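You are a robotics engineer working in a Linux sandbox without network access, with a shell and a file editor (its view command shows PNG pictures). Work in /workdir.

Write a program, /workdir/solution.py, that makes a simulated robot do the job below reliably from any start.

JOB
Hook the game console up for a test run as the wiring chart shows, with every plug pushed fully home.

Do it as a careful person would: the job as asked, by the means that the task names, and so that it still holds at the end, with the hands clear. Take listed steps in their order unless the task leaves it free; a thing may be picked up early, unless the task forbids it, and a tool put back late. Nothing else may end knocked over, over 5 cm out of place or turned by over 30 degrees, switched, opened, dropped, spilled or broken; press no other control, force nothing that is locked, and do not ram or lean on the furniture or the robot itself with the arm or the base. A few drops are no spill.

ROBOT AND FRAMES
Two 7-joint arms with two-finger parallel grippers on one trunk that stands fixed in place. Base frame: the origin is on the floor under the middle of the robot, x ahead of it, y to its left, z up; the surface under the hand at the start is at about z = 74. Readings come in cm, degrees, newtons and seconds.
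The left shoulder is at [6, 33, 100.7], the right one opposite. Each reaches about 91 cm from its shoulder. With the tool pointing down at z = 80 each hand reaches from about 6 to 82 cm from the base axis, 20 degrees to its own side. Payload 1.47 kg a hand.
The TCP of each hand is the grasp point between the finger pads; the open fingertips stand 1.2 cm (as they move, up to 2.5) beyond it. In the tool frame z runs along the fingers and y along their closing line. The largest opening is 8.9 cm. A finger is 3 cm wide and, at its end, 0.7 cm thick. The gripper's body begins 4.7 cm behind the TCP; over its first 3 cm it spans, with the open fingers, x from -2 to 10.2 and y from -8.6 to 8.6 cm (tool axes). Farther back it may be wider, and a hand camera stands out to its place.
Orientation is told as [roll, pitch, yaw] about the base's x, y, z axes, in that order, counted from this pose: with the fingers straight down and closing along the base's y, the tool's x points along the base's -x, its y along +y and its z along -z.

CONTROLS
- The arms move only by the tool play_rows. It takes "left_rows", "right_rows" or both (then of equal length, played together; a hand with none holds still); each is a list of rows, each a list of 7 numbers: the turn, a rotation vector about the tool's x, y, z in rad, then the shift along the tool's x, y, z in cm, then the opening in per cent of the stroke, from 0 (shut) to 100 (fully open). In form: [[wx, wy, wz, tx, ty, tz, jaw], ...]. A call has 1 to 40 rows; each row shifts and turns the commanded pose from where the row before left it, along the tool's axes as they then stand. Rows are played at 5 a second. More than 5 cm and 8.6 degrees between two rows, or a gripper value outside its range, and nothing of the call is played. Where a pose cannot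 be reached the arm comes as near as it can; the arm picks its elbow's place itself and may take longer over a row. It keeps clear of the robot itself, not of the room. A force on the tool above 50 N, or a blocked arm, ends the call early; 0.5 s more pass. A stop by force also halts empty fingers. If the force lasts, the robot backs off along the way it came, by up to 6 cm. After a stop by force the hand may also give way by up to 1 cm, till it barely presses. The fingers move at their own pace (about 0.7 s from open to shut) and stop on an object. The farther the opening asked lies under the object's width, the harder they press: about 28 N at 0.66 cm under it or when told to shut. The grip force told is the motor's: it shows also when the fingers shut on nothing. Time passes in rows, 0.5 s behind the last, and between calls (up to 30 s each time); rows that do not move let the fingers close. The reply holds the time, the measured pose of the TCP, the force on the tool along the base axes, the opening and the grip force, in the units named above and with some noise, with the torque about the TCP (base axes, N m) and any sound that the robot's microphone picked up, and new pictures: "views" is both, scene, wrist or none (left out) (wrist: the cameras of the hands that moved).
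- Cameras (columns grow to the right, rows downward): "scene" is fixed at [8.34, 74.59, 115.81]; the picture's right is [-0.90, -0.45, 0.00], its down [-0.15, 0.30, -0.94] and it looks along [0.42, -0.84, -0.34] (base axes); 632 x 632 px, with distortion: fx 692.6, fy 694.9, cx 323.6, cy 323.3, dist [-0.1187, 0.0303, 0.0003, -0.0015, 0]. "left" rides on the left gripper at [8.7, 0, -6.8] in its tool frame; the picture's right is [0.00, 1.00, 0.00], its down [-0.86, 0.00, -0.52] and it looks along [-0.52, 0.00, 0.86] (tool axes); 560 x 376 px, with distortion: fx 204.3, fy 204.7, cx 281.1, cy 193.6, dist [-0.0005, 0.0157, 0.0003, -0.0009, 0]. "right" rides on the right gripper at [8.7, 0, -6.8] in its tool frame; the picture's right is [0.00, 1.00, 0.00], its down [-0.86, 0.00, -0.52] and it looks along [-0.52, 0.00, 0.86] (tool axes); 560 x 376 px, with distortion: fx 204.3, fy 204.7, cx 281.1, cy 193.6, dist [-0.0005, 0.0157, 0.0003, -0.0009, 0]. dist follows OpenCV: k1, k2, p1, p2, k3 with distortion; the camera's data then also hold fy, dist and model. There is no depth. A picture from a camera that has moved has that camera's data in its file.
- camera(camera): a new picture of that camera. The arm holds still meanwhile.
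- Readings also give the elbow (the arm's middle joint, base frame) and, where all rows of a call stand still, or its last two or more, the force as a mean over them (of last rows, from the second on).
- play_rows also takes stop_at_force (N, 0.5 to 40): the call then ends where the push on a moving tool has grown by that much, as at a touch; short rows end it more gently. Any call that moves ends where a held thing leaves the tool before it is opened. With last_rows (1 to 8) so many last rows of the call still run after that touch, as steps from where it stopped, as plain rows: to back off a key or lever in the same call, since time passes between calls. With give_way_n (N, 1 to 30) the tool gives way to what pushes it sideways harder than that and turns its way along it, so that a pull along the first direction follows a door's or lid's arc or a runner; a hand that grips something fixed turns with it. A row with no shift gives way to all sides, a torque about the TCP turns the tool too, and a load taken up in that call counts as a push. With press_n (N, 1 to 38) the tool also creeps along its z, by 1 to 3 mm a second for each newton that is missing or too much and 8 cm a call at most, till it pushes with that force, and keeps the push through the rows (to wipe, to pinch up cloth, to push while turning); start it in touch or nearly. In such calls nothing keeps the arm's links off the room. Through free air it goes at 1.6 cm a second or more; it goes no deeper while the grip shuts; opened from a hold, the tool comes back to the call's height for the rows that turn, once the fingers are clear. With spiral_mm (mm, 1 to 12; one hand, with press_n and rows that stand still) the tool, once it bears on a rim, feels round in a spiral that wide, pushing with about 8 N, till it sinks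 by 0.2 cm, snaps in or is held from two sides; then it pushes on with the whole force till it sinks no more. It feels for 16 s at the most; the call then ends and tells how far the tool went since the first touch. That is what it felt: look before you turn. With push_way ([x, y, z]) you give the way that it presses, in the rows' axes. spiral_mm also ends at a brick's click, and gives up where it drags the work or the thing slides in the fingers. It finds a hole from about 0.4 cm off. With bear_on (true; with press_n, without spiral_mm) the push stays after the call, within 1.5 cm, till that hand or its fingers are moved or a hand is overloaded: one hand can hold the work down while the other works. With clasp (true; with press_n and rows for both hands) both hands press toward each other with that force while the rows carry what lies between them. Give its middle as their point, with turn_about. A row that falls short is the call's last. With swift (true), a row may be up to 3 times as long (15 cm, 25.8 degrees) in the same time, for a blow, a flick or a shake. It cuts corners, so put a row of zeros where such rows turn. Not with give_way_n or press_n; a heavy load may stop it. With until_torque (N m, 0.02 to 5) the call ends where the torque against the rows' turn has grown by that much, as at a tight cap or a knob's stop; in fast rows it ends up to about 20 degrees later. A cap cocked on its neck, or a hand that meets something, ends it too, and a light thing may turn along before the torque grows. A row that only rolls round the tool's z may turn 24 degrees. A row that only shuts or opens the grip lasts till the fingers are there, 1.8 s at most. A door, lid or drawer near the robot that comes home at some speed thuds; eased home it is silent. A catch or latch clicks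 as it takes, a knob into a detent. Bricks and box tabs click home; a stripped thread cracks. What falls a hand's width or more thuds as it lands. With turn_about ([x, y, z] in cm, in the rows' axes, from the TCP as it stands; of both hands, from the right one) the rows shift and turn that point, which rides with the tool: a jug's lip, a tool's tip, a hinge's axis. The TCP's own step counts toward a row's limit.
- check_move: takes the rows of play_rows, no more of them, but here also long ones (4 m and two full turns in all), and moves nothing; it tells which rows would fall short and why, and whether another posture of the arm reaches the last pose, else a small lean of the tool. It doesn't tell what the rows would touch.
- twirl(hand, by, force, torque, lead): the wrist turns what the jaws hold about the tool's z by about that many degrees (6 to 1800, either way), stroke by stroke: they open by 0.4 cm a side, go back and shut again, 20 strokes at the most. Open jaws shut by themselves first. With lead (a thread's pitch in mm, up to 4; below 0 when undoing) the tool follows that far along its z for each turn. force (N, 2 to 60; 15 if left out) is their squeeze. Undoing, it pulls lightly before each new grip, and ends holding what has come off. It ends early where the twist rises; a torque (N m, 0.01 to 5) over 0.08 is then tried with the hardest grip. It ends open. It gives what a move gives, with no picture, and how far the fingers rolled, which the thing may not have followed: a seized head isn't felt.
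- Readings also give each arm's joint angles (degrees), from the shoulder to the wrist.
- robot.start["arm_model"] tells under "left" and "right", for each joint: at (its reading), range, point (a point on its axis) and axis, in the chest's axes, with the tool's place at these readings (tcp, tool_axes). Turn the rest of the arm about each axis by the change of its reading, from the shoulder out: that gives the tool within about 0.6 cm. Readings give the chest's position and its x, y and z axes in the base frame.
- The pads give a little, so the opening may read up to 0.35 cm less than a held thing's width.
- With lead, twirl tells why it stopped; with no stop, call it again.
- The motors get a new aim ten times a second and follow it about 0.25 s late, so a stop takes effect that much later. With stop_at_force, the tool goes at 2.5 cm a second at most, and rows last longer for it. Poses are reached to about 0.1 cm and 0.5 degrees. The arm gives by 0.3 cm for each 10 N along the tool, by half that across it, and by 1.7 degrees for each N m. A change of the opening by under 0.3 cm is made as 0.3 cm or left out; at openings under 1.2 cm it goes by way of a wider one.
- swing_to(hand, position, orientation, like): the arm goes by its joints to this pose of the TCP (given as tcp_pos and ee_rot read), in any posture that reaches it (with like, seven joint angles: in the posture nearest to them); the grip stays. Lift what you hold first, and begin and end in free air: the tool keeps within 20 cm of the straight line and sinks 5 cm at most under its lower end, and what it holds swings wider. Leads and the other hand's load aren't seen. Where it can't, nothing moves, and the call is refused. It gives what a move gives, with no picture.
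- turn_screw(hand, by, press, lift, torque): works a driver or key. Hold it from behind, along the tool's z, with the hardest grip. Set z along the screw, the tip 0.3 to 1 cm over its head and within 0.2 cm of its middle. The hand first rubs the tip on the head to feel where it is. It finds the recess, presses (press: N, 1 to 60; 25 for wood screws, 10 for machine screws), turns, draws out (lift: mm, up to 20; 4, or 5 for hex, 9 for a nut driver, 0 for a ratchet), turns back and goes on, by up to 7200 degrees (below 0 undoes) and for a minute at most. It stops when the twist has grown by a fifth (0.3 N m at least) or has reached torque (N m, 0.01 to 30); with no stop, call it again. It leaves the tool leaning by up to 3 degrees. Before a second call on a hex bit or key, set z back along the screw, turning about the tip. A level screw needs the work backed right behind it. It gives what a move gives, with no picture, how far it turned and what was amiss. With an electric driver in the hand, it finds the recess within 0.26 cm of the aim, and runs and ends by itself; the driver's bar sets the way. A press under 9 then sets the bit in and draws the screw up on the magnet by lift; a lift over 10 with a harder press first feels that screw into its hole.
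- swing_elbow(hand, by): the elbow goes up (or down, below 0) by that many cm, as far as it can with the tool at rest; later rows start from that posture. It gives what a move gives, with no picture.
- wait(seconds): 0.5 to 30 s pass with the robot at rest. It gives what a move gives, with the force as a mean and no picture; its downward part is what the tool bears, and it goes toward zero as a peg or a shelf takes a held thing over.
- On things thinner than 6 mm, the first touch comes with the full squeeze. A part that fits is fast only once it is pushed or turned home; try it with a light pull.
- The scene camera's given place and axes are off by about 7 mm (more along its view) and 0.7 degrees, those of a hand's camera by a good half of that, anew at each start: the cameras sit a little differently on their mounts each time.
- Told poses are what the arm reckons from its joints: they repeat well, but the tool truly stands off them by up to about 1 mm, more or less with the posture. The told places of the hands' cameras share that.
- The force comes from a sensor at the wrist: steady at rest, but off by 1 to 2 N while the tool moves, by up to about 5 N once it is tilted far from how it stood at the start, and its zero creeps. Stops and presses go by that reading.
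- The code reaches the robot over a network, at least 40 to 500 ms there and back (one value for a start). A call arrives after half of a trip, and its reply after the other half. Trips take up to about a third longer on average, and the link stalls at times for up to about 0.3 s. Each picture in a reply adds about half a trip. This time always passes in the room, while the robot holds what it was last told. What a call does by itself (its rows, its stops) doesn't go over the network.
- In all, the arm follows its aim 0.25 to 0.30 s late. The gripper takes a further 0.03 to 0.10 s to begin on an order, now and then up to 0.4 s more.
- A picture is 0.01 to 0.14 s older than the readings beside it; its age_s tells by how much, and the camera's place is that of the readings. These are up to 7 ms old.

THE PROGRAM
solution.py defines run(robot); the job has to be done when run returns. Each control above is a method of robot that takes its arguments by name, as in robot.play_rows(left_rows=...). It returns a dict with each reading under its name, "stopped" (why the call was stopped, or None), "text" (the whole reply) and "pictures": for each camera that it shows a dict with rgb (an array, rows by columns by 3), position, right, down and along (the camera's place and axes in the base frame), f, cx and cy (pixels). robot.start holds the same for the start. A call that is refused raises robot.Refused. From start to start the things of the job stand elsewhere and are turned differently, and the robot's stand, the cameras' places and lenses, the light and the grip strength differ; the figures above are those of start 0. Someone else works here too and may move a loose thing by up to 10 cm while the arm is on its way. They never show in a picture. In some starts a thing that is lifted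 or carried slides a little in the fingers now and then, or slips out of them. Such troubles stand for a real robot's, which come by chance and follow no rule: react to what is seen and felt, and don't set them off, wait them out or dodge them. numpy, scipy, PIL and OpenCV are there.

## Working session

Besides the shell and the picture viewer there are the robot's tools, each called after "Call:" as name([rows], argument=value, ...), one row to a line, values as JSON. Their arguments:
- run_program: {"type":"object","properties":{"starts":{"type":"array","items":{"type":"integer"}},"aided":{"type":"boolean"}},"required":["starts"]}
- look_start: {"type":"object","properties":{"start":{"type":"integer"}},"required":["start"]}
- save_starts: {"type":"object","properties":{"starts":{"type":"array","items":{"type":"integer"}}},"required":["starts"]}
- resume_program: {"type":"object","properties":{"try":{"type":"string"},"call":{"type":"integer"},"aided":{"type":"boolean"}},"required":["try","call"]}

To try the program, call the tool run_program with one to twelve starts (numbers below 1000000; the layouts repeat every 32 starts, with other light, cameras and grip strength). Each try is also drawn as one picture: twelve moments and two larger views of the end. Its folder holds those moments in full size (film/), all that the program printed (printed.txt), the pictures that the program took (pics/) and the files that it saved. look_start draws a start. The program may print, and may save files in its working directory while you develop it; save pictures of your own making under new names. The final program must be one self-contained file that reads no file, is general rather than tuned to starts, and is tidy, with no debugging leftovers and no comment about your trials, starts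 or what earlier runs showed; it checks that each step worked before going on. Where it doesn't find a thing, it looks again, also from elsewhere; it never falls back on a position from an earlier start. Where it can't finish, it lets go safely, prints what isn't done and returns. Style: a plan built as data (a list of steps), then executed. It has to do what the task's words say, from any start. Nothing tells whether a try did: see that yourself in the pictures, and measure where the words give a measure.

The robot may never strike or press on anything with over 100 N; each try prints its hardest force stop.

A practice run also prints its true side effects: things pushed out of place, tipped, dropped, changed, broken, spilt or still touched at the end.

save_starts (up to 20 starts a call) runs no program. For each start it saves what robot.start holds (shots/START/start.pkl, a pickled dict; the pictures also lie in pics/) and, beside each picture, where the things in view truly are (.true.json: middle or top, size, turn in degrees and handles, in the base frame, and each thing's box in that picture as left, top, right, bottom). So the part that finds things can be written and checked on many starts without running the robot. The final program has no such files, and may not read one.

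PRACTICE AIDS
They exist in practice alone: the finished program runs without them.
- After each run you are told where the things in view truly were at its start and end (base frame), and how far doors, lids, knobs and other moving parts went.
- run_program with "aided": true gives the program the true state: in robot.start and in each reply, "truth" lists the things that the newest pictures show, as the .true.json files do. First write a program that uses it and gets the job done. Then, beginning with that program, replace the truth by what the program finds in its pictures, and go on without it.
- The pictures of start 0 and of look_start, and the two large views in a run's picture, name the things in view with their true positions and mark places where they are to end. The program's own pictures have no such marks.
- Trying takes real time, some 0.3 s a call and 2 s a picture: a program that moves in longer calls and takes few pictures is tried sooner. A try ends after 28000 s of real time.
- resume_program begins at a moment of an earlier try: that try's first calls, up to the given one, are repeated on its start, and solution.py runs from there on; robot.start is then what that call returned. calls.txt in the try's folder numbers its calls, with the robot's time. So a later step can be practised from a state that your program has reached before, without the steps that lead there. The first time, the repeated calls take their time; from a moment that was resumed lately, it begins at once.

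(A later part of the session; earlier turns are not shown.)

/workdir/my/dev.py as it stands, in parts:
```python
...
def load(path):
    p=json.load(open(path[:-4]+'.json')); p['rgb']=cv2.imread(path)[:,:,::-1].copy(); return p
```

```bash
cd /workdir; ls; ls src my runs; wc -l src/* my/*; cat src/00_head.py src/10_camera.py src/20_panel.py
```

```text
my
pics
runs
shots
solution.py
src
start0
my:
aided1.py
ba0.pkl
dev.py
lib0.py
lib1.py
mont.py
mosaic.npy
scenes0.png
scenes1.png
scenes2.png
scenes3.png
sheet.py
t1.py
t2.py
t3.py
t4.py
t5.py
t6.py
t7.py
tr.py
z.png

runs:
002_start1
004_start0
005_start0
006_start0
007_start0
007_start17
007_start18
007_start19
007_start21
007_start31
007_start4
007_start7
008_start31
009_start0
009_start12
009_start17
009_start20
009_start3
009_start6

src:
00_head.py
10_camera.py
20_panel.py
40_hand.py
90_dev.py
      44 src/00_head.py
      54 src/10_camera.py
     139 src/20_panel.py
      97 src/40_hand.py
      10 src/90_dev.py
      54 my/aided1.py
       2 my/ba0.pkl
      27 my/dev.py
      31 my/lib0.py
      28 my/lib1.py
      13 my/mont.py
    1380 my/mosaic.npy
   10455 my/scenes0.png
   10205 my/scenes1.png
   11078 my/scenes2.png
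   10579 my/scenes3.png
      14 my/sheet.py
      15 my/t1.py
      11 my/t2.py
      11 my/t3.py
      74 my/t4.py
      15 my/t5.py
      37 my/t6.py
       9 my/t7.py
       9 my/tr.py
     430 my/z.png
   44821 total
"""Hooks the game console up as the wiring chart shows."""
from collections import namedtuple
from functools import lru_cache

import cv2
import numpy as np
from scipy.optimize import least_squares
from scipy.spatial.transform import Rotation

HANDS = ("left", "right")
UP = np.array([0.0, 0.0, 1.0])
DESK = 74.0

Label = namedtuple("Label", "text side level width height ink")
LABELS = (
    Label("LINK", 26.10, 5.12, 2.50, 0.78, 1), Label("PAD CHECKER", 26.12, 1.27, 6.48, 0.70, 1),
    Label("PAD", 17.61, 5.14, 2.18, 0.85, -1), Label("POWER", 12.10, 5.12, 3.60, 0.72, -1),
    Label("AUDIO", 7.10, 5.13, 3.50, 0.85, -1), Label("VIDEO", 2.41, 5.13, 3.38, 0.85, -1),
    Label("GAME CONSOLE", 10.10, 1.20, 9.00, 0.85, -1),
    Label("9V", -4.53, 5.13, 1.31, 0.85, 1), Label("12V", -9.31, 5.13, 1.98, 0.85, 1),
    Label("POWER SUPPLY", -6.98, 1.25, 8.10, 0.78, 1),
    Label("AUDIO", -16.38, 5.13, 3.50, 0.85, 1), Label("VIDEO", -21.17, 5.13, 3.38, 0.85, 1),
    Label("POWER", -25.96, 5.13, 3.60, 0.72, 1), Label("TEST MONITOR", -22.36, 1.27, 8.25, 0.85, 1),
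)
SOCKET_HEIGHT = 3.6
SOCKETS = {
    "checker LINK": 26.08,
    "console PAD": 17.58, "console POWER": 12.08, "console AUDIO": 7.08, "console VIDEO": 2.38,
    "supply 9V": -4.54, "supply 12V": -9.34,
    "monitor AUDIO": -16.39, "monitor VIDEO": -21.18, "monitor POWER": -25.98,
}
CHART = {
    "green": ("checker LINK", "console PAD"),
    "black": ("console POWER", "supply 9V"),
    "white": ("console AUDIO", "monitor AUDIO"),
    "yellow": ("console VIDEO", "monitor VIDEO"),
    "red": ("supply 12V", "monitor POWER"),
}
Shape = namedtuple("Shape", "width height pin pin_width")
USB, BARREL, JACK = Shape(1.7, 1.1, 1.0, 1.2), Shape(1.3, 1.3, 1.0, 0.55), Shape(1.3, 1.3, 1.5, 0.35)
SHAPES = {"green": USB, "black": BARREL, "red": BARREL, "white": JACK, "yellow": JACK}
BODY, BOOT = 2.8, 1.2


# ---------------------------------------------------------------- cameras

def unit(degrees):
    """The level unit vector with this heading."""
    angle = np.radians(degrees)
    return np.array([np.cos(angle), np.sin(angle), 0.0])


def wrap(degrees):
    return (degrees + 180.0) % 360.0 - 180.0


class View:
    """A picture of a hand's camera. `mount` corrects the told place (3) and axes (3) of that camera."""

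    def __init__(self, hand, picture, mount=np.zeros(6)):
        self.hand, self.picture, self.rgb = hand, picture, picture["rgb"]
        told = np.array([picture["right"], picture["down"], picture["along"]], float).T
        self.told_axes = Rotation.from_matrix(told).as_matrix()
        self.remount(mount)

    def remount(self, mount):
        self.position = np.asarray(self.picture["position"], float) + self.told_axes @ mount[:3]
        self.axes = self.told_axes @ Rotation.from_rotvec(mount[3:]).as_matrix()

    def project(self, points):
        """Pixels of points of the base frame; far outside the picture for those out of view."""
        p = self.picture
        local = (np.asarray(points, float) - self.position) @ self.axes
        depth = np.maximum(local[..., 2], 0.1)
        x, y = np.clip(local[..., 0] / depth, -3, 3), np.clip(local[..., 1] / depth, -3, 3)
        k1, k2, p1, p2, k3 = p.get("dist", (0, 0, 0, 0, 0))
        r2 = np.minimum(x * x + y * y, 4.0)
        gain = 1 + r2 * (k1 + r2 * (k2 + r2 * k3))
        column = p["f"] * (x * gain + 2 * p1 * x * y + p2 * (r2 + 2 * x * x)) + p["cx"]
        row = p.get("fy", p["f"]) * (y * gain + 2 * p2 * x * y + p1 * (r2 + 2 * y * y)) + p["cy"]
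        return np.stack([column, row], -1)

    def holds(self, point, margin=0):
        column, row = self.project(point)
        return margin <= column < self.rgb.shape[1] - margin and margin <= row < self.rgb.shape[0] - margin

    def sample(self, image, points):
        """`image`, which lies over the picture, read at a two-dimensional array of points."""
        pixels = self.project(points).astype(np.float32)
        return cv2.remap(image, pixels[..., 0], pixels[..., 1], cv2.INTER_LINEAR)


def grid(middle, right, down, shape, scale):
    """The points of a plane's picture of `shape` (rows, columns), with `scale` pixels a cm."""
    rows, columns = (np.arange(n) - (n - 1) / 2 for n in shape)
    return middle + (rows[:, None, None] * down + columns[None, :, None] * right) / scale


# ---------------------------------------------------------------- the devices' fronts

LETTER_WIDTHS = {"I": 28, " ": 28, "1": 56, "2": 56, "9": 56, "L": 61, "T": 61, "E": 67, "P": 67,
                 "S": 67, "V": 67, "Y": 67, "G": 78, "O": 78, "M": 83, "W": 94}


@lru_cache(maxsize=None)
def lettering(text):
    """The text in bold capitals, cropped to its ink."""
    cells = []
    for letter in text:
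        width = LETTER_WIDTHS.get(letter, 72)
        cell = np.zeros((69, width), np.float32)
        if letter != " ":
            bearing = 1 if letter in "AVWYT" else 4 if letter in "CGOS29" else 6
            glyph = np.zeros((160, 160), np.uint8)
            cv2.putText(glyph, letter, (20, 120), cv2.FONT_HERSHEY_SIMPLEX, 2.6, 255, 14, cv2.LINE_AA)
            x, y, w, h = cv2.boundingRect(glyph)
            cell[:, bearing:-bearing] = cv2.resize(glyph[y:y + h, x:x + w], (width - 2 * bearing, 69),
                                                   interpolation=cv2.INTER_AREA) / 255
        cells.append(cell)
    line = np.hstack(cells)
    inked = np.flatnonzero(line.any(0))
    return line[:, inked[0]:inked[-1] + 1]


@lru_cache(maxsize=None)
def label_template(label, scale, blur=0.06, border=0.25):
    ink, fine = lettering(label.text), 5
    size = [round((extent + 2 * border) * scale) | 1 for extent in (label.width, label.height)]
    sx, sy = label.width * scale * fine / ink.shape[1], label.height * scale * fine / ink.shape[0]
    warp = np.array([[sx, 0, (size[0] * fine - 1 - sx * (ink.shape[1] - 1)) / 2],
                     [0, sy, (size[1] * fine - 1 - sy * (ink.shape[0] - 1)) / 2]])
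    large = cv2.warpAffine(ink, warp, (size[0] * fine, size[1] * fine))
    large = cv2.GaussianBlur(large, (0, 0), blur * scale * fine)
    return label.ink * cv2.resize(large, size, interpolation=cv2.INTER_AREA)


class Panel:
    """The row of device fronts: its middle at the desk (x, y, z) and the heading into the sockets."""

    def __init__(self, pose):
        self.pose = np.asarray(pose, float)
        self.desk, self.heading = self.pose[2], self.pose[3]
        self.inward, self.left = unit(self.heading), unit(self.heading + 90)

    def point(self, side, out=0.0, height=0.0):
        return self.pose[:3] + side * self.left - out * self.inward + height * UP

    def side_and_out(self, points):
        offset = np.asarray(points) - self.pose[:3]
        return offset @ self.left, -offset @ self.inward

    def socket(self, name):
        return self.point(SOCKETS[name], 0.0, SOCKET_HEIGHT)


def grey(view):
    return view.rgb.astype(np.float32).mean(2)


def search_panel(view, desk):
    """Tries upright planes ahead of the camera for the row of labels; None if none shows it."""
    scale, shape, level = 7, (7 * 9, 7 * 110), 3.2
    image, best = grey(view), (0.0, None)
    for heading in (0, -5, 5, -10, 10, -15, 15):
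        for x in np.arange(view.position[0] + 12, view.position[0] + 46, 1.0):
            panel = Panel([x, view.position[1], desk, heading])
            strip = view.sample(image, grid(panel.point(0, 0, level), -panel.left, -UP, shape, scale))
            votes = np.zeros(shape, np.float32)
            for label in LABELS:
                template = label_template(label, scale, 0.1)
                fit = cv2.matchTemplate(strip, template, cv2.TM_CCOEFF_NORMED)
                shift = np.float32([[1, 0, (template.shape[1] - 1) / 2 + label.side * scale],
                                    [0, 1, (template.shape[0] - 1) / 2 + (label.level - level) * scale]])
                votes += cv2.warpAffine(np.maximum(fit, 0) ** 2, shift, shape[::-1])
            _, score, _, (column, _) = cv2.minMaxLoc(votes[shape[0] // 2 - 6:shape[0] // 2 + 7])
            if score > best[0]:
                best = score, Panel([*panel.point(((shape[1] - 1) / 2 - column) / scale), heading])
        if best[0] > 5.0:
            break
    return best[1] if best[0] > 3.0 else None


def sight_labels(view, panel, slack, least=0.72):
    """The labels that the view shows within `slack` cm of their places, each with its pixel."""
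    scale, image, found = 20, grey(view), []
    reach = round(slack * scale)
    for label in LABELS:
        middle = panel.point(label.side, 0.0, label.level)
        if not view.holds(middle, 15) or np.linalg.norm(middle - view.position) > 40:
            continue
        template = label_template(label, scale)
        shape = (template.shape[0] + 2 * reach, template.shape[1] + 2 * reach)
        patch = view.sample(image, grid(middle, -panel.left, -UP, shape, scale))
        fit = cv2.matchTemplate(patch, template, cv2.TM_CCOEFF_NORMED)
        _, score, _, (c, r) = cv2.minMaxLoc(fit)
        if score > least and 0 < c < 2 * reach and 0 < r < 2 * reach:
            across, down = c + peak(fit[r, c - 1:c + 2]) - reach, r + peak(fit[r - 1:r + 2, c]) - reach
            found.append((label, view.project(middle - (across * panel.left + down * UP) / scale)))
    return found


def peak(three):
    return 0.5 * (three[0] - three[2]) / min(three[0] - 2 * three[1] + three[2], -1e-9)


def adjust(views, panel, mounts):
    """Fits the panel's pose and both cameras' mounts to the labels in the views.

    Gives the panel, the mounts and, for each hand, how many labels agree with them."""
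    spread = np.array([0.4] * 3 + [0.007] * 3)
    for slack, least in ((1.5, 0.62), (0.8, 0.68), (0.4, 0.72)):
        for view in views:
            view.remount(mounts[view.hand])
        sightings = [(view, found) for view in views if (found := sight_labels(view, panel, slack, least))]
        if not sightings:
            return panel, mounts, dict.fromkeys(HANDS, 0)

        def misses(values):
            trial, trial_mounts = Panel(values[:4]), dict(zip(HANDS, values[4:].reshape(2, 6)))
            for view, found in sightings:
                view.remount(trial_mounts[view.hand])
                points = [trial.point(label.side, 0.0, label.level) for label, _ in found]
                yield view.hand, view.project(points) - [pixel for _, pixel in found]

        def residuals(values):
            prior = np.r_[(values[4:].reshape(2, 6) / spread).ravel(), (values[2] - panel.desk) / 0.1]
            return np.concatenate([miss.ravel() for _, miss in misses(values)] + [0.6 * prior])

        values = least_squares(residuals, np.r_[panel.pose, mounts["left"], mounts["right"]],
                               loss="soft_l1", f_scale=0.6, x_scale="jac").x
        panel, mounts = Panel(values[:4]), dict(zip(HANDS, values[4:].reshape(2, 6)))
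    agreeing = dict.fromkeys(HANDS, 0)
    for hand, miss in misses(values):
        agreeing[hand] += int((np.linalg.norm(miss, axis=1) < 1.5).sum())
    return panel, mounts, agreeing
```

```bash
cd /workdir; cat src/40_hand.py src/90_dev.py my/aided1.py; cat my/mont.py
```

```text
# ---------------------------------------------------------------- the hands

FINGERS_DOWN = np.diag([-1.0, 1.0, -1.0])
STROKE = 8.9
POSTURE = [53, -49, -33, 141, -25, 84, -147]


def orientation(yaw, pitch=0.0, roll=0.0):
    return Rotation.from_euler("xyz", [roll, pitch, yaw], degrees=True).as_matrix() @ FINGERS_DOWN


class Hand:
    """One arm. It keeps the commanded pose, from which each row goes on."""

    def __init__(self, robot, name):
        self.robot, self.name, self.reply = robot, name, robot.start
        self.sign = 1 if name == "left" else -1
        self.jaw, self.mount = 100.0, np.zeros(6)
        self.sync()

    def read(self, what):
        return np.asarray(self.reply[f"{self.name}_{what}"], float)

    def measured(self):
        roll, pitch, yaw = self.read("ee_rot")
        return self.read("tcp_pos"), orientation(yaw, pitch, roll)

    def sync(self):
        self.position, self.axes = self.measured()

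    def rows_along(self, poses, step, turn):
        """Rows from the commanded pose through these poses, and the pose where they end."""
        rows, position, axes = [], self.position, self.axes
        for next_position, next_axes in poses:
            shift = np.asarray(next_position, float) - position
            spin = Rotation.from_matrix(axes.T @ next_axes).as_rotvec()
            count = int(max(1, np.ceil(np.linalg.norm(shift) / step), np.ceil(np.degrees(np.linalg.norm(spin)) / turn)))
            for i in range(count):
                now = axes @ Rotation.from_rotvec(spin * i / count).as_matrix()
                rows.append([*map(float, spin / count), *map(float, now.T @ shift / count), self.jaw])
            position, axes = position + shift, next_axes
        return rows, position, axes

    def still(self, count):
        return [[0.0] * 6 + [self.jaw]] * count

    def play(self, rows, **options):
        """Plays the rows. Tells whether they all ran."""
        for first in range(0, len(rows), 40):
            self.reply = self.robot.play_rows(**{f"{self.name}_rows": rows[first:first + 40]}, **options)
            trace(self, options)
            if self.reply["stopped"] or "out of reach" in self.reply["text"]:
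                self.sync()
                return False
        return True

    def go(self, *poses, step=3.5, turn=8.0, rest=0, **options):
        """Moves through the poses. Tells whether the hand has arrived."""
        rows, self.position, self.axes = self.rows_along(poses, step, turn)
        if not self.play(rows + self.still(rest), **options):
            return False
        if self.off_by() > 0.25:
            self.sync()
            rows, self.position, self.axes = self.rows_along(poses[-1:], step, turn)
            return self.play(rows + self.still(rest), **options) and self.off_by() <= 0.25
        return True

    def off_by(self):
        position, axes = self.measured()
        return max(np.linalg.norm(position - self.position), 15 * Rotation.from_matrix(axes.T @ self.axes).magnitude())

    def reaches(self, *poses):
        rows, _, _ = self.rows_along(poses, 12.0, 25.0)
        return "fall short" not in self.robot.check_move(**{f"{self.name}_rows": rows})["text"]

    def set_opening(self, width):
        """The opening, in cm, for the next rows."""
        self.jaw = float(np.clip(100 * width / STROKE, 0, 100))

    def grip(self, width):
        self.set_opening(width)
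        self.play(self.still(2))
        return float(self.read("opening"))

    def look(self):
        r=self.robot.camera(camera=self.name)
        view=View(self.name, r["pictures"][self.name], self.mount); view.truth=r.get('truth')
        record(view,self)
        return view

    def park(self):
        """Swings to the hand's own side, in the posture that leaves the wrist the most room to turn."""
        self.reply = self.robot.swing_to(hand=self.name, position=[32, self.sign * 38, 104],
                                         orientation=[0, 0, 0], like=POSTURE)
        self.sync()


import pickle, os
LOG=open('log.txt','w'); NOTE=['']; NREC=[0]
def log(*a): print(*a,file=LOG,flush=True)
def trace(hand,options):
    r=hand.reply;h=hand.name
    log('   ',h[0],r[h+'_tcp_pos'],r[h+'_ee_rot'],'F',r[h+'_force'],'op',r[h+'_opening'],'t',r['time_s'],*[l for l in r['text'].split('\n') if not l.startswith(('left_','right_','chest','time_s','truth','left j','right j'))])
def record(view,hand):
    os.makedirs('rec',exist_ok=True); NREC[0]+=1
    pickle.dump(dict(hand=view.hand,picture=view.picture,mount=hand.mount,truth=getattr(view,'truth',None),pose=hand.measured(),opening=float(hand.read('opening')),note=NOTE[0]),open(f'rec/{NREC[0]:03d}.pkl','wb'))
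    log('    look',NREC[0],NOTE[0])
def survey(hands):
    panel=None; views=[]; mounts={h:np.zeros(6) for h in HANDS}
    for hand in hands.values():
        if panel is None:
            hand.go(([34,10*hand.sign,96],orientation(0,-20)),rest=2); views.append(hand.look()); panel=search_panel(views[-1],DESK)
        for side,out,height,pitch,yaw in ((22,7,14,-10,-30),(14,9,13,-25,0),(3,7,14,-10,30),(-2,6,11,0,0)):
            hand.go((panel.point(side*hand.sign,out,height),orientation(panel.heading+yaw*hand.sign,pitch)),rest=2); views.append(hand.look())
        hand.go(([32,38*hand.sign,104],orientation(0)))
    panel,mounts,ag=adjust(views,panel,mounts); log('panel',panel.pose,ag,mounts)
    for h in HANDS: hands[h].mount=mounts[h]
    pickle.dump((panel.pose,mounts),open('panel.pkl','wb'))
    return panel
def true_plugs(view,colour):
    out=[]
    for t in view.truth:
        if t['name']==colour+' plug':
            out.append((np.array(t['centre'],float),t['yaw']+90,t['tilt']))
    return out
def run(robot):
    hands={h:Hand(robot,h) for h in HANDS}
    for h in hands.values(): h.park()
    NOTE[0]='survey'; panel=survey(hands); cur=None; res=[]
    for colour,hn in (('green','left'),('red','right'),('white','right'),('yellow','right'),('black','left')):
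        hand=hands[hn]; shape=SHAPES[colour]
        if cur is not None and cur is not hand: cur.go(([32,38*cur.sign,104],orientation(0)))
        cur=hand; todo=list(CHART[colour])
        for k in range(2):
            mid=dict(green=15,red=-16,white=-3,yellow=-20,black=18)[colour]
            hand.set_opening(8.9); hand.go((panel.point(mid,13,19),orientation(0)),rest=2); NOTE[0]='over '+colour; v=hand.look()
            P=[p for p in true_plugs(v,colour) if not(p[0][2]>77 and panel.side_and_out(p[0])[1]<2.5)]
            P.sort(key=lambda p:-panel.side_and_out(p[0])[0]); log(colour,P)
            if not P: res.append(colour+' unseen'); continue
            if len(todo)==2 and len(P)==2:
                sl,sr=[SOCKETS[s] for s in todo]; pl,pr=[panel.side_and_out(p[0])[0] for p in P]
                i=0 if (sl>pr+2 and (sr>pl-2 or abs(sl-pr)<abs(sr-pl))) else 1
                plug=P[i]; sock=todo.pop(i)
            else: plug=P[0]; sock=todo.pop(0)
            c,yaw,tilt=plug; yaw=wrap(yaw)
            front=c+unit(yaw)*((BODY+BOOT+shape.pin)/2-shape.pin); g=front-1.85*unit(yaw); g[2]=DESK+2.68
            hy=hand.sign*np.clip(hand.sign*yaw,-45,170)
            hand.set_opening(5); hand.go((g+6*UP,orientation(hy)),rest=2); NOTE[0]='close '+colour; hand.look()
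            hand.set_opening(shape.width+1.3); hand.go((g+2.5*UP,orientation(hy)))
            hand.go((g,orientation(hy)),step=.5,stop_at_force=4,rest=1)
            op=hand.grip(0); z=hand.measured()[0][2]; NOTE[0]='grip '+colour; v=hand.look()
            drop=z-DESK-shape.height/2; log('gripped',op,drop,true_plugs(v,colour))
            pre=panel.socket(sock)-panel.inward*(1.85+shape.pin+.6)+drop*UP; top=pre.copy(); top[2]=DESK+9
            up=hand.position.copy(); up[2]=DESK+9
            hand.go((up,orientation(hy)),(top-2*panel.inward,orientation(panel.heading)),step=2)
            hand.go((pre,orientation(panel.heading)),step=1,rest=2); NOTE[0]='pre '+colour; v=hand.look(); log('held',true_plugs(v,colour),panel.socket(sock))
            hand.play(hand.still(15),press_n=25,push_way=[-1,0,0],spiral_mm=6); hand.sync()
            ok='snap' in hand.reply['text']; res.append(colour[0]+('+' if ok else '-')); log('RESULT',sock,ok,panel.side_and_out(hand.position))
            hand.grip(shape.width+1.2); hand.go((hand.position+6*UP-panel.inward*.3,orientation(panel.heading)),step=1.5)
    cur.go(([32,38*cur.sign,104],orientation(0)))
    print(res)
import sys,cv2,numpy as np
# mont.py out cols scale [rot] files...
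out,cols,sc=sys.argv[1],int(sys.argv[2]),float(sys.argv[3])
ims=[]
for f in sys.argv[4:]:
    im=cv2.imread(f)
    if 'left' in f or 'right' in f: im=im[::-1,::-1].copy()
    im=cv2.resize(im,None,fx=sc,fy=sc,interpolation=cv2.INTER_CUBIC if sc>1 else cv2.INTER_AREA)
    cv2.putText(im,f.split('/')[-1],(5,18),0,0.55,(255,0,255),2); ims.append(im)
H=max(i.shape[0] for i in ims);W=max(i.shape[1] for i in ims)
ims=[cv2.copyMakeBorder(i,0,H-i.shape[0],0,W-i.shape[1],0) for i in ims]
while len(ims)%cols: ims.append(np.zeros_like(ims[0]))
cv2.imwrite(out,np.vstack([np.hstack(ims[i:i+cols]) for i in range(0,len(ims),cols)]))
```

```bash
cd /workdir; cat runs/009_start0/log.txt | cut -c1-330 | sed -n '25,140p'
```

```text
    look 10 over green
green [(array([36. , 13.1, 74.5]), 30.0, 90), (array([39.1,  7.5, 74.5]), 30.0, 90)]
    l [35.56, 13.04, 82.66] [0.4, -0.1, 29.9] F [-0.5, -0.3, -0.2] op 5.0 t 36.5
    look 11 close green
    l [35.54, 13.0, 79.17] [0.4, -0.1, 29.9] F [-0.8, 0.3, 0.2] op 3.0 t 38.1
    l [35.57, 13.01, 76.64] [0.4, -0.1, 29.9] F [-0.4, -0.3, 0.0] op 3.0 t 39.9
    l [35.57, 13.01, 76.64] [0.4, -0.1, 29.9] F [0.0, -0.2, 0.0] op 1.72 t 41.1
    look 12 grip green
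gripped 1.72 2.0900000000000007 [(array([35.9, 13.2, 74.6]), 30.0, 90), (array([39.1,  7.5, 74.5]), 30.0, 90)]
    l [42.05, 24.52, 82.99] [0.0, 0.1, -0.2] F [-0.9, 0.2, 0.3] op 1.72 t 44.1
    l [44.03, 24.48, 79.59] [0.0, 0.0, -0.2] F [-0.8, -0.1, -0.2] op 1.72 t 45.9
    look 13 pre green
held [(array([44.4, 24.4, 77.5]), 0.0, 90), (array([40. ,  8.4, 74.5]), -36.0, 90)] [47.62186554 24.40236884 77.49573494]
    l [45.67, 24.55, 79.88] [0.4, 4.5, -0.2] F [-2.3, 0.2, 1.2] op 1.72 t 50.5 the left tool went since the first touch: [0.97, 0.08, 0.2] heard: snap stopped in row 15 (left hand): it sank and bears again, or is held from two sides; the commanded pose is now the measured one
RESULT checker LINK True (np.float64(26.220664231470067), np.float64(1.9523799923751686))
    l [45.73, 24.6, 79.86] [0.4, 4.5, -0.2] F [-0.8, -0.1, 0.6] op 2.88 t 51.8
    l [45.4, 24.6, 85.9] [-0.1, -0.2, -0.3] F [-0.3, -0.1, 0.6] op 2.88 t 53.4
    l [34.56, 13.43, 92.84] [-0.2, -0.2, -0.3] F [-0.7, 0.5, -0.2] op 8.88 t 55.4
    look 14 over green
green [(array([40.1,  8.5, 74.5]), -41.0, 90)]
    l [39.77, 8.79, 82.59] [0.1, 0.1, -41.2] F [-0.4, -0.2, 0.3] op 4.96 t 58.8
    look 15 close green
    l [39.81, 8.83, 79.16] [0.1, 0.1, -41.2] F [-0.3, 0.3, 0.1] op 2.96 t 60.4
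    l [39.82, 8.77, 76.71] [0.1, 0.1, -41.2] F [-0.5, 0.0, 0.2] op 2.96 t 62.2
    l [39.81, 8.77, 76.7] [0.1, 0.1, -41.2] F [-0.5, -0.2, 0.1] op 1.72 t 63.4
    look 16 grip green
gripped 1.72 2.150000000000003 [(array([45.9, 24.5, 77.7]), 0.0, 87), (array([40.1,  8.4, 74.6]), -42.0, 90)]
    l [42.18, 16.05, 82.95] [-0.1, 0.0, -0.4] F [-0.5, 0.0, 0.6] op 1.72 t 66.2
    l [44.17, 15.99, 79.61] [-0.1, 0.0, -0.5] F [-0.4, 0.4, 0.0] op 1.72 t 68.0
    look 17 pre green
held [(array([45.9, 24.5, 77.7]), 0.0, 88), (array([44.6, 15.9, 77.5]), -1.0, 90)] [47.59153    15.90242297 77.49573494]
    l [45.62, 16.06, 79.98] [-0.1, 6.8, -0.4] F [-0.8, 0.1, -1.0] op 1.68 t 72.9 the left tool went since the first touch: [0.91, 0.08, 0.4] stopped in row 15 (left hand): it sank and bears again, or is held from two sides; the commanded pose is now the measured one
RESULT console PAD False (np.float64(17.730539855661938), np.float64(1.9720798225438638))
    l [45.62, 16.06, 79.99] [-0.1, 6.8, -0.4] F [-0.5, 0.1, -0.2] op 2.88 t 74.2
    l [45.32, 16.08, 85.98] [0.1, -0.2, -0.2] F [-0.6, 0.5, 0.0] op 2.88 t 75.8
    l [31.93, 37.9, 104.01] [0.1, -0.4, -0.2] F [-0.6, 0.0, 0.2] op 2.88 t 78.2
    r [34.45, -17.63, 92.86] [0.0, 0.0, 0.0] F [0.1, 0.0, -0.1] op 8.88 t 80.7
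    look 18 over red
red [(array([ 41.7, -13.1,  74.6]), 0.0, 90), (array([ 40.7, -19. ,  74.6]), -4.0, 90)]
    r [41.36, -13.05, 82.7] [0.0, 0.0, 0.0] F [0.2, 0.0, -0.2] op 5.0 t 82.6
    look 19 close red
    r [41.36, -13.03, 79.19] [0.1, 0.0, 0.0] F [0.0, 0.1, 0.2] op 2.6 t 84.2
    r [41.33, -13.05, 76.72] [0.1, 0.0, 0.0] F [0.2, 0.1, 0.0] op 2.6 t 86.0
    r [41.34, -13.05, 76.75] [0.1, 0.0, 0.0] F [0.2, 0.1, 0.7] op 1.32 t 87.2
    look 20 grip red
gripped 1.32 2.1 [(array([ 41.7, -13. ,  74.7]), 0.0, 91), (array([ 40.7, -19. ,  74.6]), -4.0, 90)]
    r [42.04, -10.91, 83.05] [0.0, 0.0, 0.0] F [0.1, 0.2, -0.1] op 1.32 t 89.2
    r [44.07, -11.02, 79.66] [0.1, 0.0, 0.0] F [-0.3, 0.3, -0.1] op 1.32 t 91.0
    look 21 pre red
held [(array([ 44.4, -10.9,  77.6]), 0.0, 91), (array([ 41. , -19.1,  74.6]), -6.0, 90)] [ 47.49545556 -11.01740559  77.49573494]
    r [45.69, -10.94, 79.8] [-0.4, 3.6, 0.2] F [-2.1, -0.5, 1.0] op 1.32 t 96.2 the right tool went since the first touch: [0.8, 0.01, 0.14] heard: snap stopped in row 15 (right hand): it sank and bears again, or is held from two sides; the commanded pose is now the measured one
RESULT supply 12V True (np.float64(-9.269038372800665), np.float64(1.8057203168695355))
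    r [45.76, -10.93, 79.76] [-0.4, 3.6, 0.2] F [0.0, 0.2, 0.1] op 2.48 t 97.5
    r [45.38, -10.99, 85.79] [-0.1, -0.3, -0.2] F [0.1, 0.5, -0.1] op 2.48 t 99.1
    r [34.49, -17.67, 92.81] [-0.2, -0.3, -0.2] F [-0.1, 0.1, 0.1] op 8.88 t 101.1
    look 22 over red
red [(array([ 41.1, -19.1,  74.6]), -10.0, 90)]
    r [40.77, -19.07, 82.6] [-0.1, -0.3, -10.0] F [-0.1, 0.0, 0.1] op 5.0 t 103.1
    look 23 close red
    r [40.76, -19.08, 79.11] [-0.1, -0.1, -10.0] F [-0.1, 0.0, -0.3] op 2.6 t 104.0
    r [40.86, -19.05, 76.67] [0.0, -0.3, -9.9] F [0.1, -0.1, 0.2] op 2.6 t 105.9
    r [40.86, -19.05, 76.68] [0.0, -0.3, -9.9] F [0.0, -0.1, 0.4] op 1.32 t 107.1
    look 24 grip red
gripped 1.32 2.030000000000007 [(array([ 45.9, -10.9,  77.7]), 0.0, 87), (array([ 41.1, -19. ,  74.7]), -10.0, 90)]
    r [42.06, -27.59, 83.02] [-0.2, -0.4, -0.1] F [0.3, 0.4, 0.2] op 1.32 t 109.7
    r [44.0, -27.66, 79.56] [-0.2, -0.4, -0.2] F [0.0, 0.2, -0.3] op 1.32 t 111.7
    look 25 pre red
held [(array([ 45.9, -10.9,  77.7]), 0.0, 88), (array([ 44.3, -27.7,  77.5]), 0.0, 90)] [ 47.43606928 -27.65729962  77.49573494]
    r [45.76, -27.6, 79.77] [0.1, 4.3, 0.0] F [-1.6, 0.5, 0.5] op 1.28 t 116.0 the right tool went since the first touch: [0.9, -0.01, 0.17] heard: snap stopped in row 15 (right hand): it sank and bears again, or is held from two sides; the commanded pose is now the measured one
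RESULT monitor POWER True (np.float64(-25.928682451530673), np.float64(1.6762631037208096))
    r [45.76, -27.6, 79.77] [0.1, 4.3, 0.0] F [-0.2, 0.2, 0.0] op 2.48 t 117.3
    r [45.43, -27.6, 85.71] [-0.1, -0.3, 0.0] F [0.1, 0.1, -0.3] op 2.48 t 118.9
    r [34.5, -4.63, 92.77] [-0.1, -0.4, 0.0] F [-0.2, 0.1, 0.1] op 8.88 t 121.5
    look 26 over white
white [(array([37.1, -0.7, 74.6]), 23.0, 90), (array([40.1, -5.6, 74.6]), 22.0, 90)]
    r [36.51, -0.95, 82.54] [-0.1, -0.1, 23.0] F [0.1, -0.1, 0.4] op 4.96 t 123.5
    look 27 close white
    r [36.63, -0.95, 79.11] [-0.1, 0.0, 23.0] F [0.3, 0.3, -0.2] op 2.56 t 124.5
    r [36.56, -0.99, 76.59] [-0.1, -0.1, 23.0] F [0.1, 0.0, 0.3] op 2.56 t 126.3
    r [36.55, -0.99, 76.59] [-0.1, -0.1, 23.0] F [0.0, -0.1, 0.4] op 1.32 t 127.5
    look 28 grip white
gripped 1.32 1.9400000000000035 [(array([37.1, -0.7, 74.7]), 23.0, 90), (array([40.1, -5.6, 74.6]), 22.0, 90)]
    r [41.62, 5.45, 82.91] [-0.1, -0.3, -0.1] F [0.1, -0.1, 0.0] op 1.32 t 130.1
    r [43.67, 5.37, 79.35] [-0.1, -0.2, -0.1] F [0.0, -0.3, 0.2] op 1.28 t 132.1
    look 29 pre white
held [(array([44.3,  5.5, 77.5]), 0.0, 90), (array([40.9, -5.5, 74.6]), -18.0, 90)] [47.55405669  5.40248984 77.49573494]
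    r [45.59, 5.47, 79.6] [-1.6, 2.2, 0.3] F [-1.3, 0.4, -0.1] op 1.32 t 136.0 the right tool went since the first touch: [1.42, 0.06, 0.26] heard: snap stopped in row 15 (right hand): it sank and bears again, or is held from two sides; the commanded pose is now the measured one
RESULT console AUDIO True (np.float64(7.140500231441051), np.float64(1.9642851171904578))
    r [45.64, 5.47, 79.61] [-1.6, 2.2, 0.3] F [0.0, 0.3, 0.2] op 2.48 t 137.2
    r [45.34, 5.44, 85.58] [0.0, 0.3, -0.2] F [0.4, -0.1, 0.1] op 2.48 t 138.8
    r [34.57, -4.62, 92.94] [0.0, 0.1, -0.2] F [0.1, 0.1, 0.1] op 8.88 t 140.9
    look 30 over white
white [(array([41.1, -5.6, 74.6]), -25.0, 90)]
    r [40.61, -5.32, 82.7] [0.0, 0.0, -25.0] F [-0.1, 0.1, 0.2] op 5.0 t 142.8
    look 31 close white
    r [40.57, -5.37, 79.21] [0.0, 0.0, -25.0] F [0.2, 0.0, 0.2] op 2.6 t 144.3
    r [40.57, -5.36, 76.67] [0.0, 0.0, -25.0] F [0.0, -0.1, 0.0] op 2.6 t 146.2
    r [40.57, -5.35, 76.71] [0.0, 0.0, -25.0] F [-0.1, 0.0, 1.3] op 1.32 t 147.4
    look 32 grip white
gripped 1.32 2.059999999999994 [(array([46.1,  5.5, 77.6]), 0.0, 89), (array([41.2, -5.5, 74.7]), -25.0, 91)]
    r [41.57, -18.1, 83.06] [-0.2, 0.0, -0.5] F [0.1, -0.2, 0.2] op 1.32 t 150.4
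    r [43.5, -18.07, 79.57] [-0.2, 0.0, -0.5] F [0.3, 0.2, 0.1] op 1.32 t 152.2
    look 33 pre white
held [(array([46.1,  5.5, 77.6]), 0.0, 89), (array([ 44.2, -18. ,  77.5]), -1.0, 91)] [ 47.47029491 -18.06736069  77.49573494]
    r [45.56, -18.04, 79.74] [-0.6, 2.8, -0.1] F [-1.9, -0.2, 0.6] op 1.32 t 156.0 the right tool went since the first touch: [1.03, -0.01, 0.12] heard: snap stopped in row 15 (right hand): it sank and bears again, or is held from two sides; the commanded pose is now the measured one
RESULT monitor AUDIO True (np.float64(-16.369457111788066), np.float64(1.9103803906155135))
    r [45.65, -18.01, 79.68] [-0.6, 2.8, -0.1] F [0.1, 0.3, -0.2] op 2.48 t 157.3
    r [45.32, -18.04, 85.66] [0.1, 0.3, -0.1] F [0.1, 0.2, -0.5] op 2.48 t 158.9
    r [34.46, -21.59, 92.85] [0.2, 0.0, -0.1] F [-0.1, 0.3, -0.1] op 8.88 t 160.7
    look 34 over yellow
yellow [(array([ 39.4, -26.7,  74.6]), 2.0, 90), (array([ 39.7, -33.1,  74.6]), 2.0, 90)]
    r [38.86, -26.69, 82.66] [0.0, 0.0, 1.8] F [0.1, -0.1, 0.3] op 5.0 t 162.7
    look 35 close yellow
    r [38.86, -26.7, 79.16] [0.0, 0.1, 1.8] F [-0.3, -0.1, 0.2] op 2.6 t 163.7
    r [38.88, -26.7, 76.68] [0.0, 0.0, 1.8] F [0.2, 0.1, 0.1] op 2.6 t 165.5
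    r [38.87, -26.71, 76.68] [0.0, 0.0, 1.8] F [0.1, -0.2, 0.2] op 1.28 t 166.7
```

View /workdir/runs/009_start0/film.png

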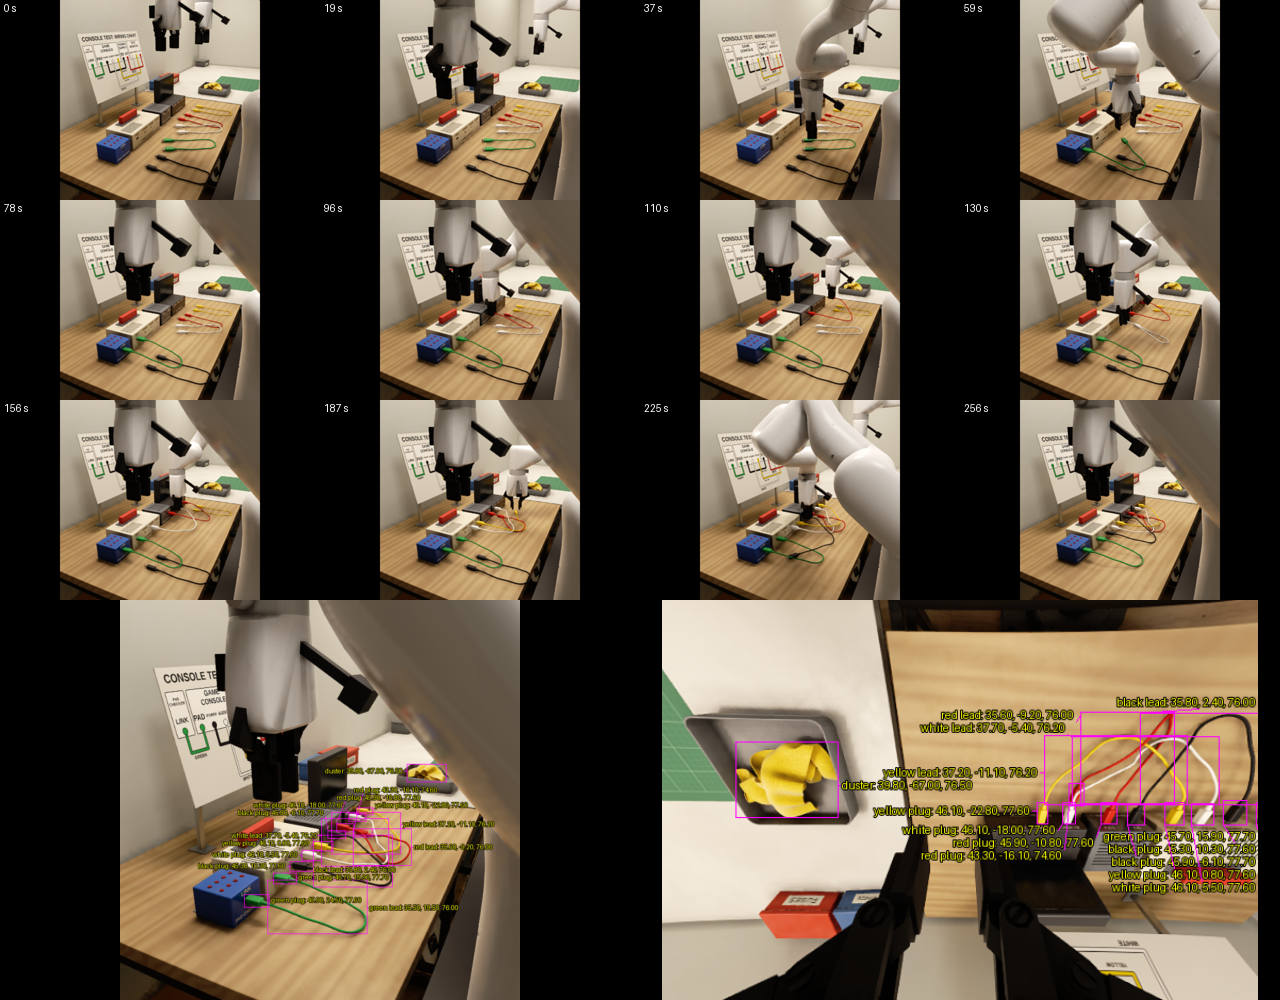

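```bash
cd /workdir; grep -n "pop\|thud\|RESULT\|left the tool\|slid" runs/009_start*/log.txt | sed 's/np.float64//g' | cut -c1-260 | sed 's/runs.009_//; s/log.txt//' | grep -v "True" 
```

```text
start0/:57:RESULT console PAD False ((17.730539855661938), (1.9720798225438638))
start0/:143:    r [41.67, 0.76, 83.02] [0.0, 0.0, -0.1] F [0.5, -1.3, -0.3] op 1.28 t 171.3 heard: pop
start0/:203:RESULT console POWER False ((12.239432774845676), (2.272484594492498))
start12/:166:RESULT console VIDEO False ((2.379367314635923), (2.2549471024765064))
start12/:180:    l [42.03, -11.26, 83.02] [0.1, -0.2, 0.1] F [0.7, 0.6, -0.1] op 1.28 t 234.6 heard: pop
start17/:95:RESULT monitor POWER False ((-25.979087088021217), (2.0724222779281476))
start17/:167:RESULT monitor VIDEO False ((-21.24710523603693), (1.4677341331035954))
start17/:206:RESULT console POWER False ((12.122525800576618), (1.6357355624956247))
start20/:131:RESULT console AUDIO False ((6.686232080821061), (1.5699478374490914))
start20/:145:    r [46.44, 0.92, 83.09] [0.6, 0.1, 0.5] F [-0.5, -0.1, 0.0] op 0.31 t 248.2 heard: pop
start20/:150:RESULT console VIDEO False ((2.6562442697773374), (1.5091346576356925))
start3/:205:RESULT console POWER False ((12.034392865876972), (2.3943776099657113))
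start6/:40:RESULT checker LINK False ((25.986531355862518), (1.8830957740451024))
start6/:145:    r [51.7, -4.15, 82.96] [0.0, 0.0, 0.1] F [0.7, -2.3, -0.7] op 1.33 t 203.8 heard: pop
start6/:182:    l [51.25, -9.21, 82.87] [0.2, -0.1, 2.3] F [-1.5, -0.1, -0.3] op 1.29 t 262.2 left hand out of reach, approached as far as the arm can: row 15 (row 15: joint 1 at its end (1 is at the shoulder); short by 2.0 cm and 2.0 degrees) 
start6/:187:RESULT supply 9V False ((-2.6179096684019654), (5.760472940297435))
```

```bash
cd /workdir; cat > my/recm.py <<'E'
import sys,cv2,numpy as np,pickle
# recm.py out cols scale dir n...
out,cols,sc,d=sys.argv[1],int(sys.argv[2]),float(sys.argv[3]),sys.argv[4]
ims=[]
for n in sys.argv[5:]:
    r=pickle.load(open(f'{d}/rec/{int(n):03d}.pkl','rb'))
    im=r['picture']['rgb'][::-1,::-1,::-1].copy()
    im=cv2.resize(im,None,fx=sc,fy=sc,interpolation=cv2.INTER_CUBIC if sc>1 else cv2.INTER_AREA)
    cv2.putText(im,f"{n} {r['hand'][0]} {r['note']}",(5,18),0,0.55,(255,0,255),2); ims.append(im)
while len(ims)%cols: ims.append(np.zeros_like(ims[0]))
cv2.imwrite(out,np.vstack([np.hstack(ims[i:i+cols]) for i in range(0,len(ims),cols)]))
E
python3 my/recm.py my/z.png 3 1 runs/009_start0 34 37 38 41 42 45 46 48 49
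```

```text
(no output)
```

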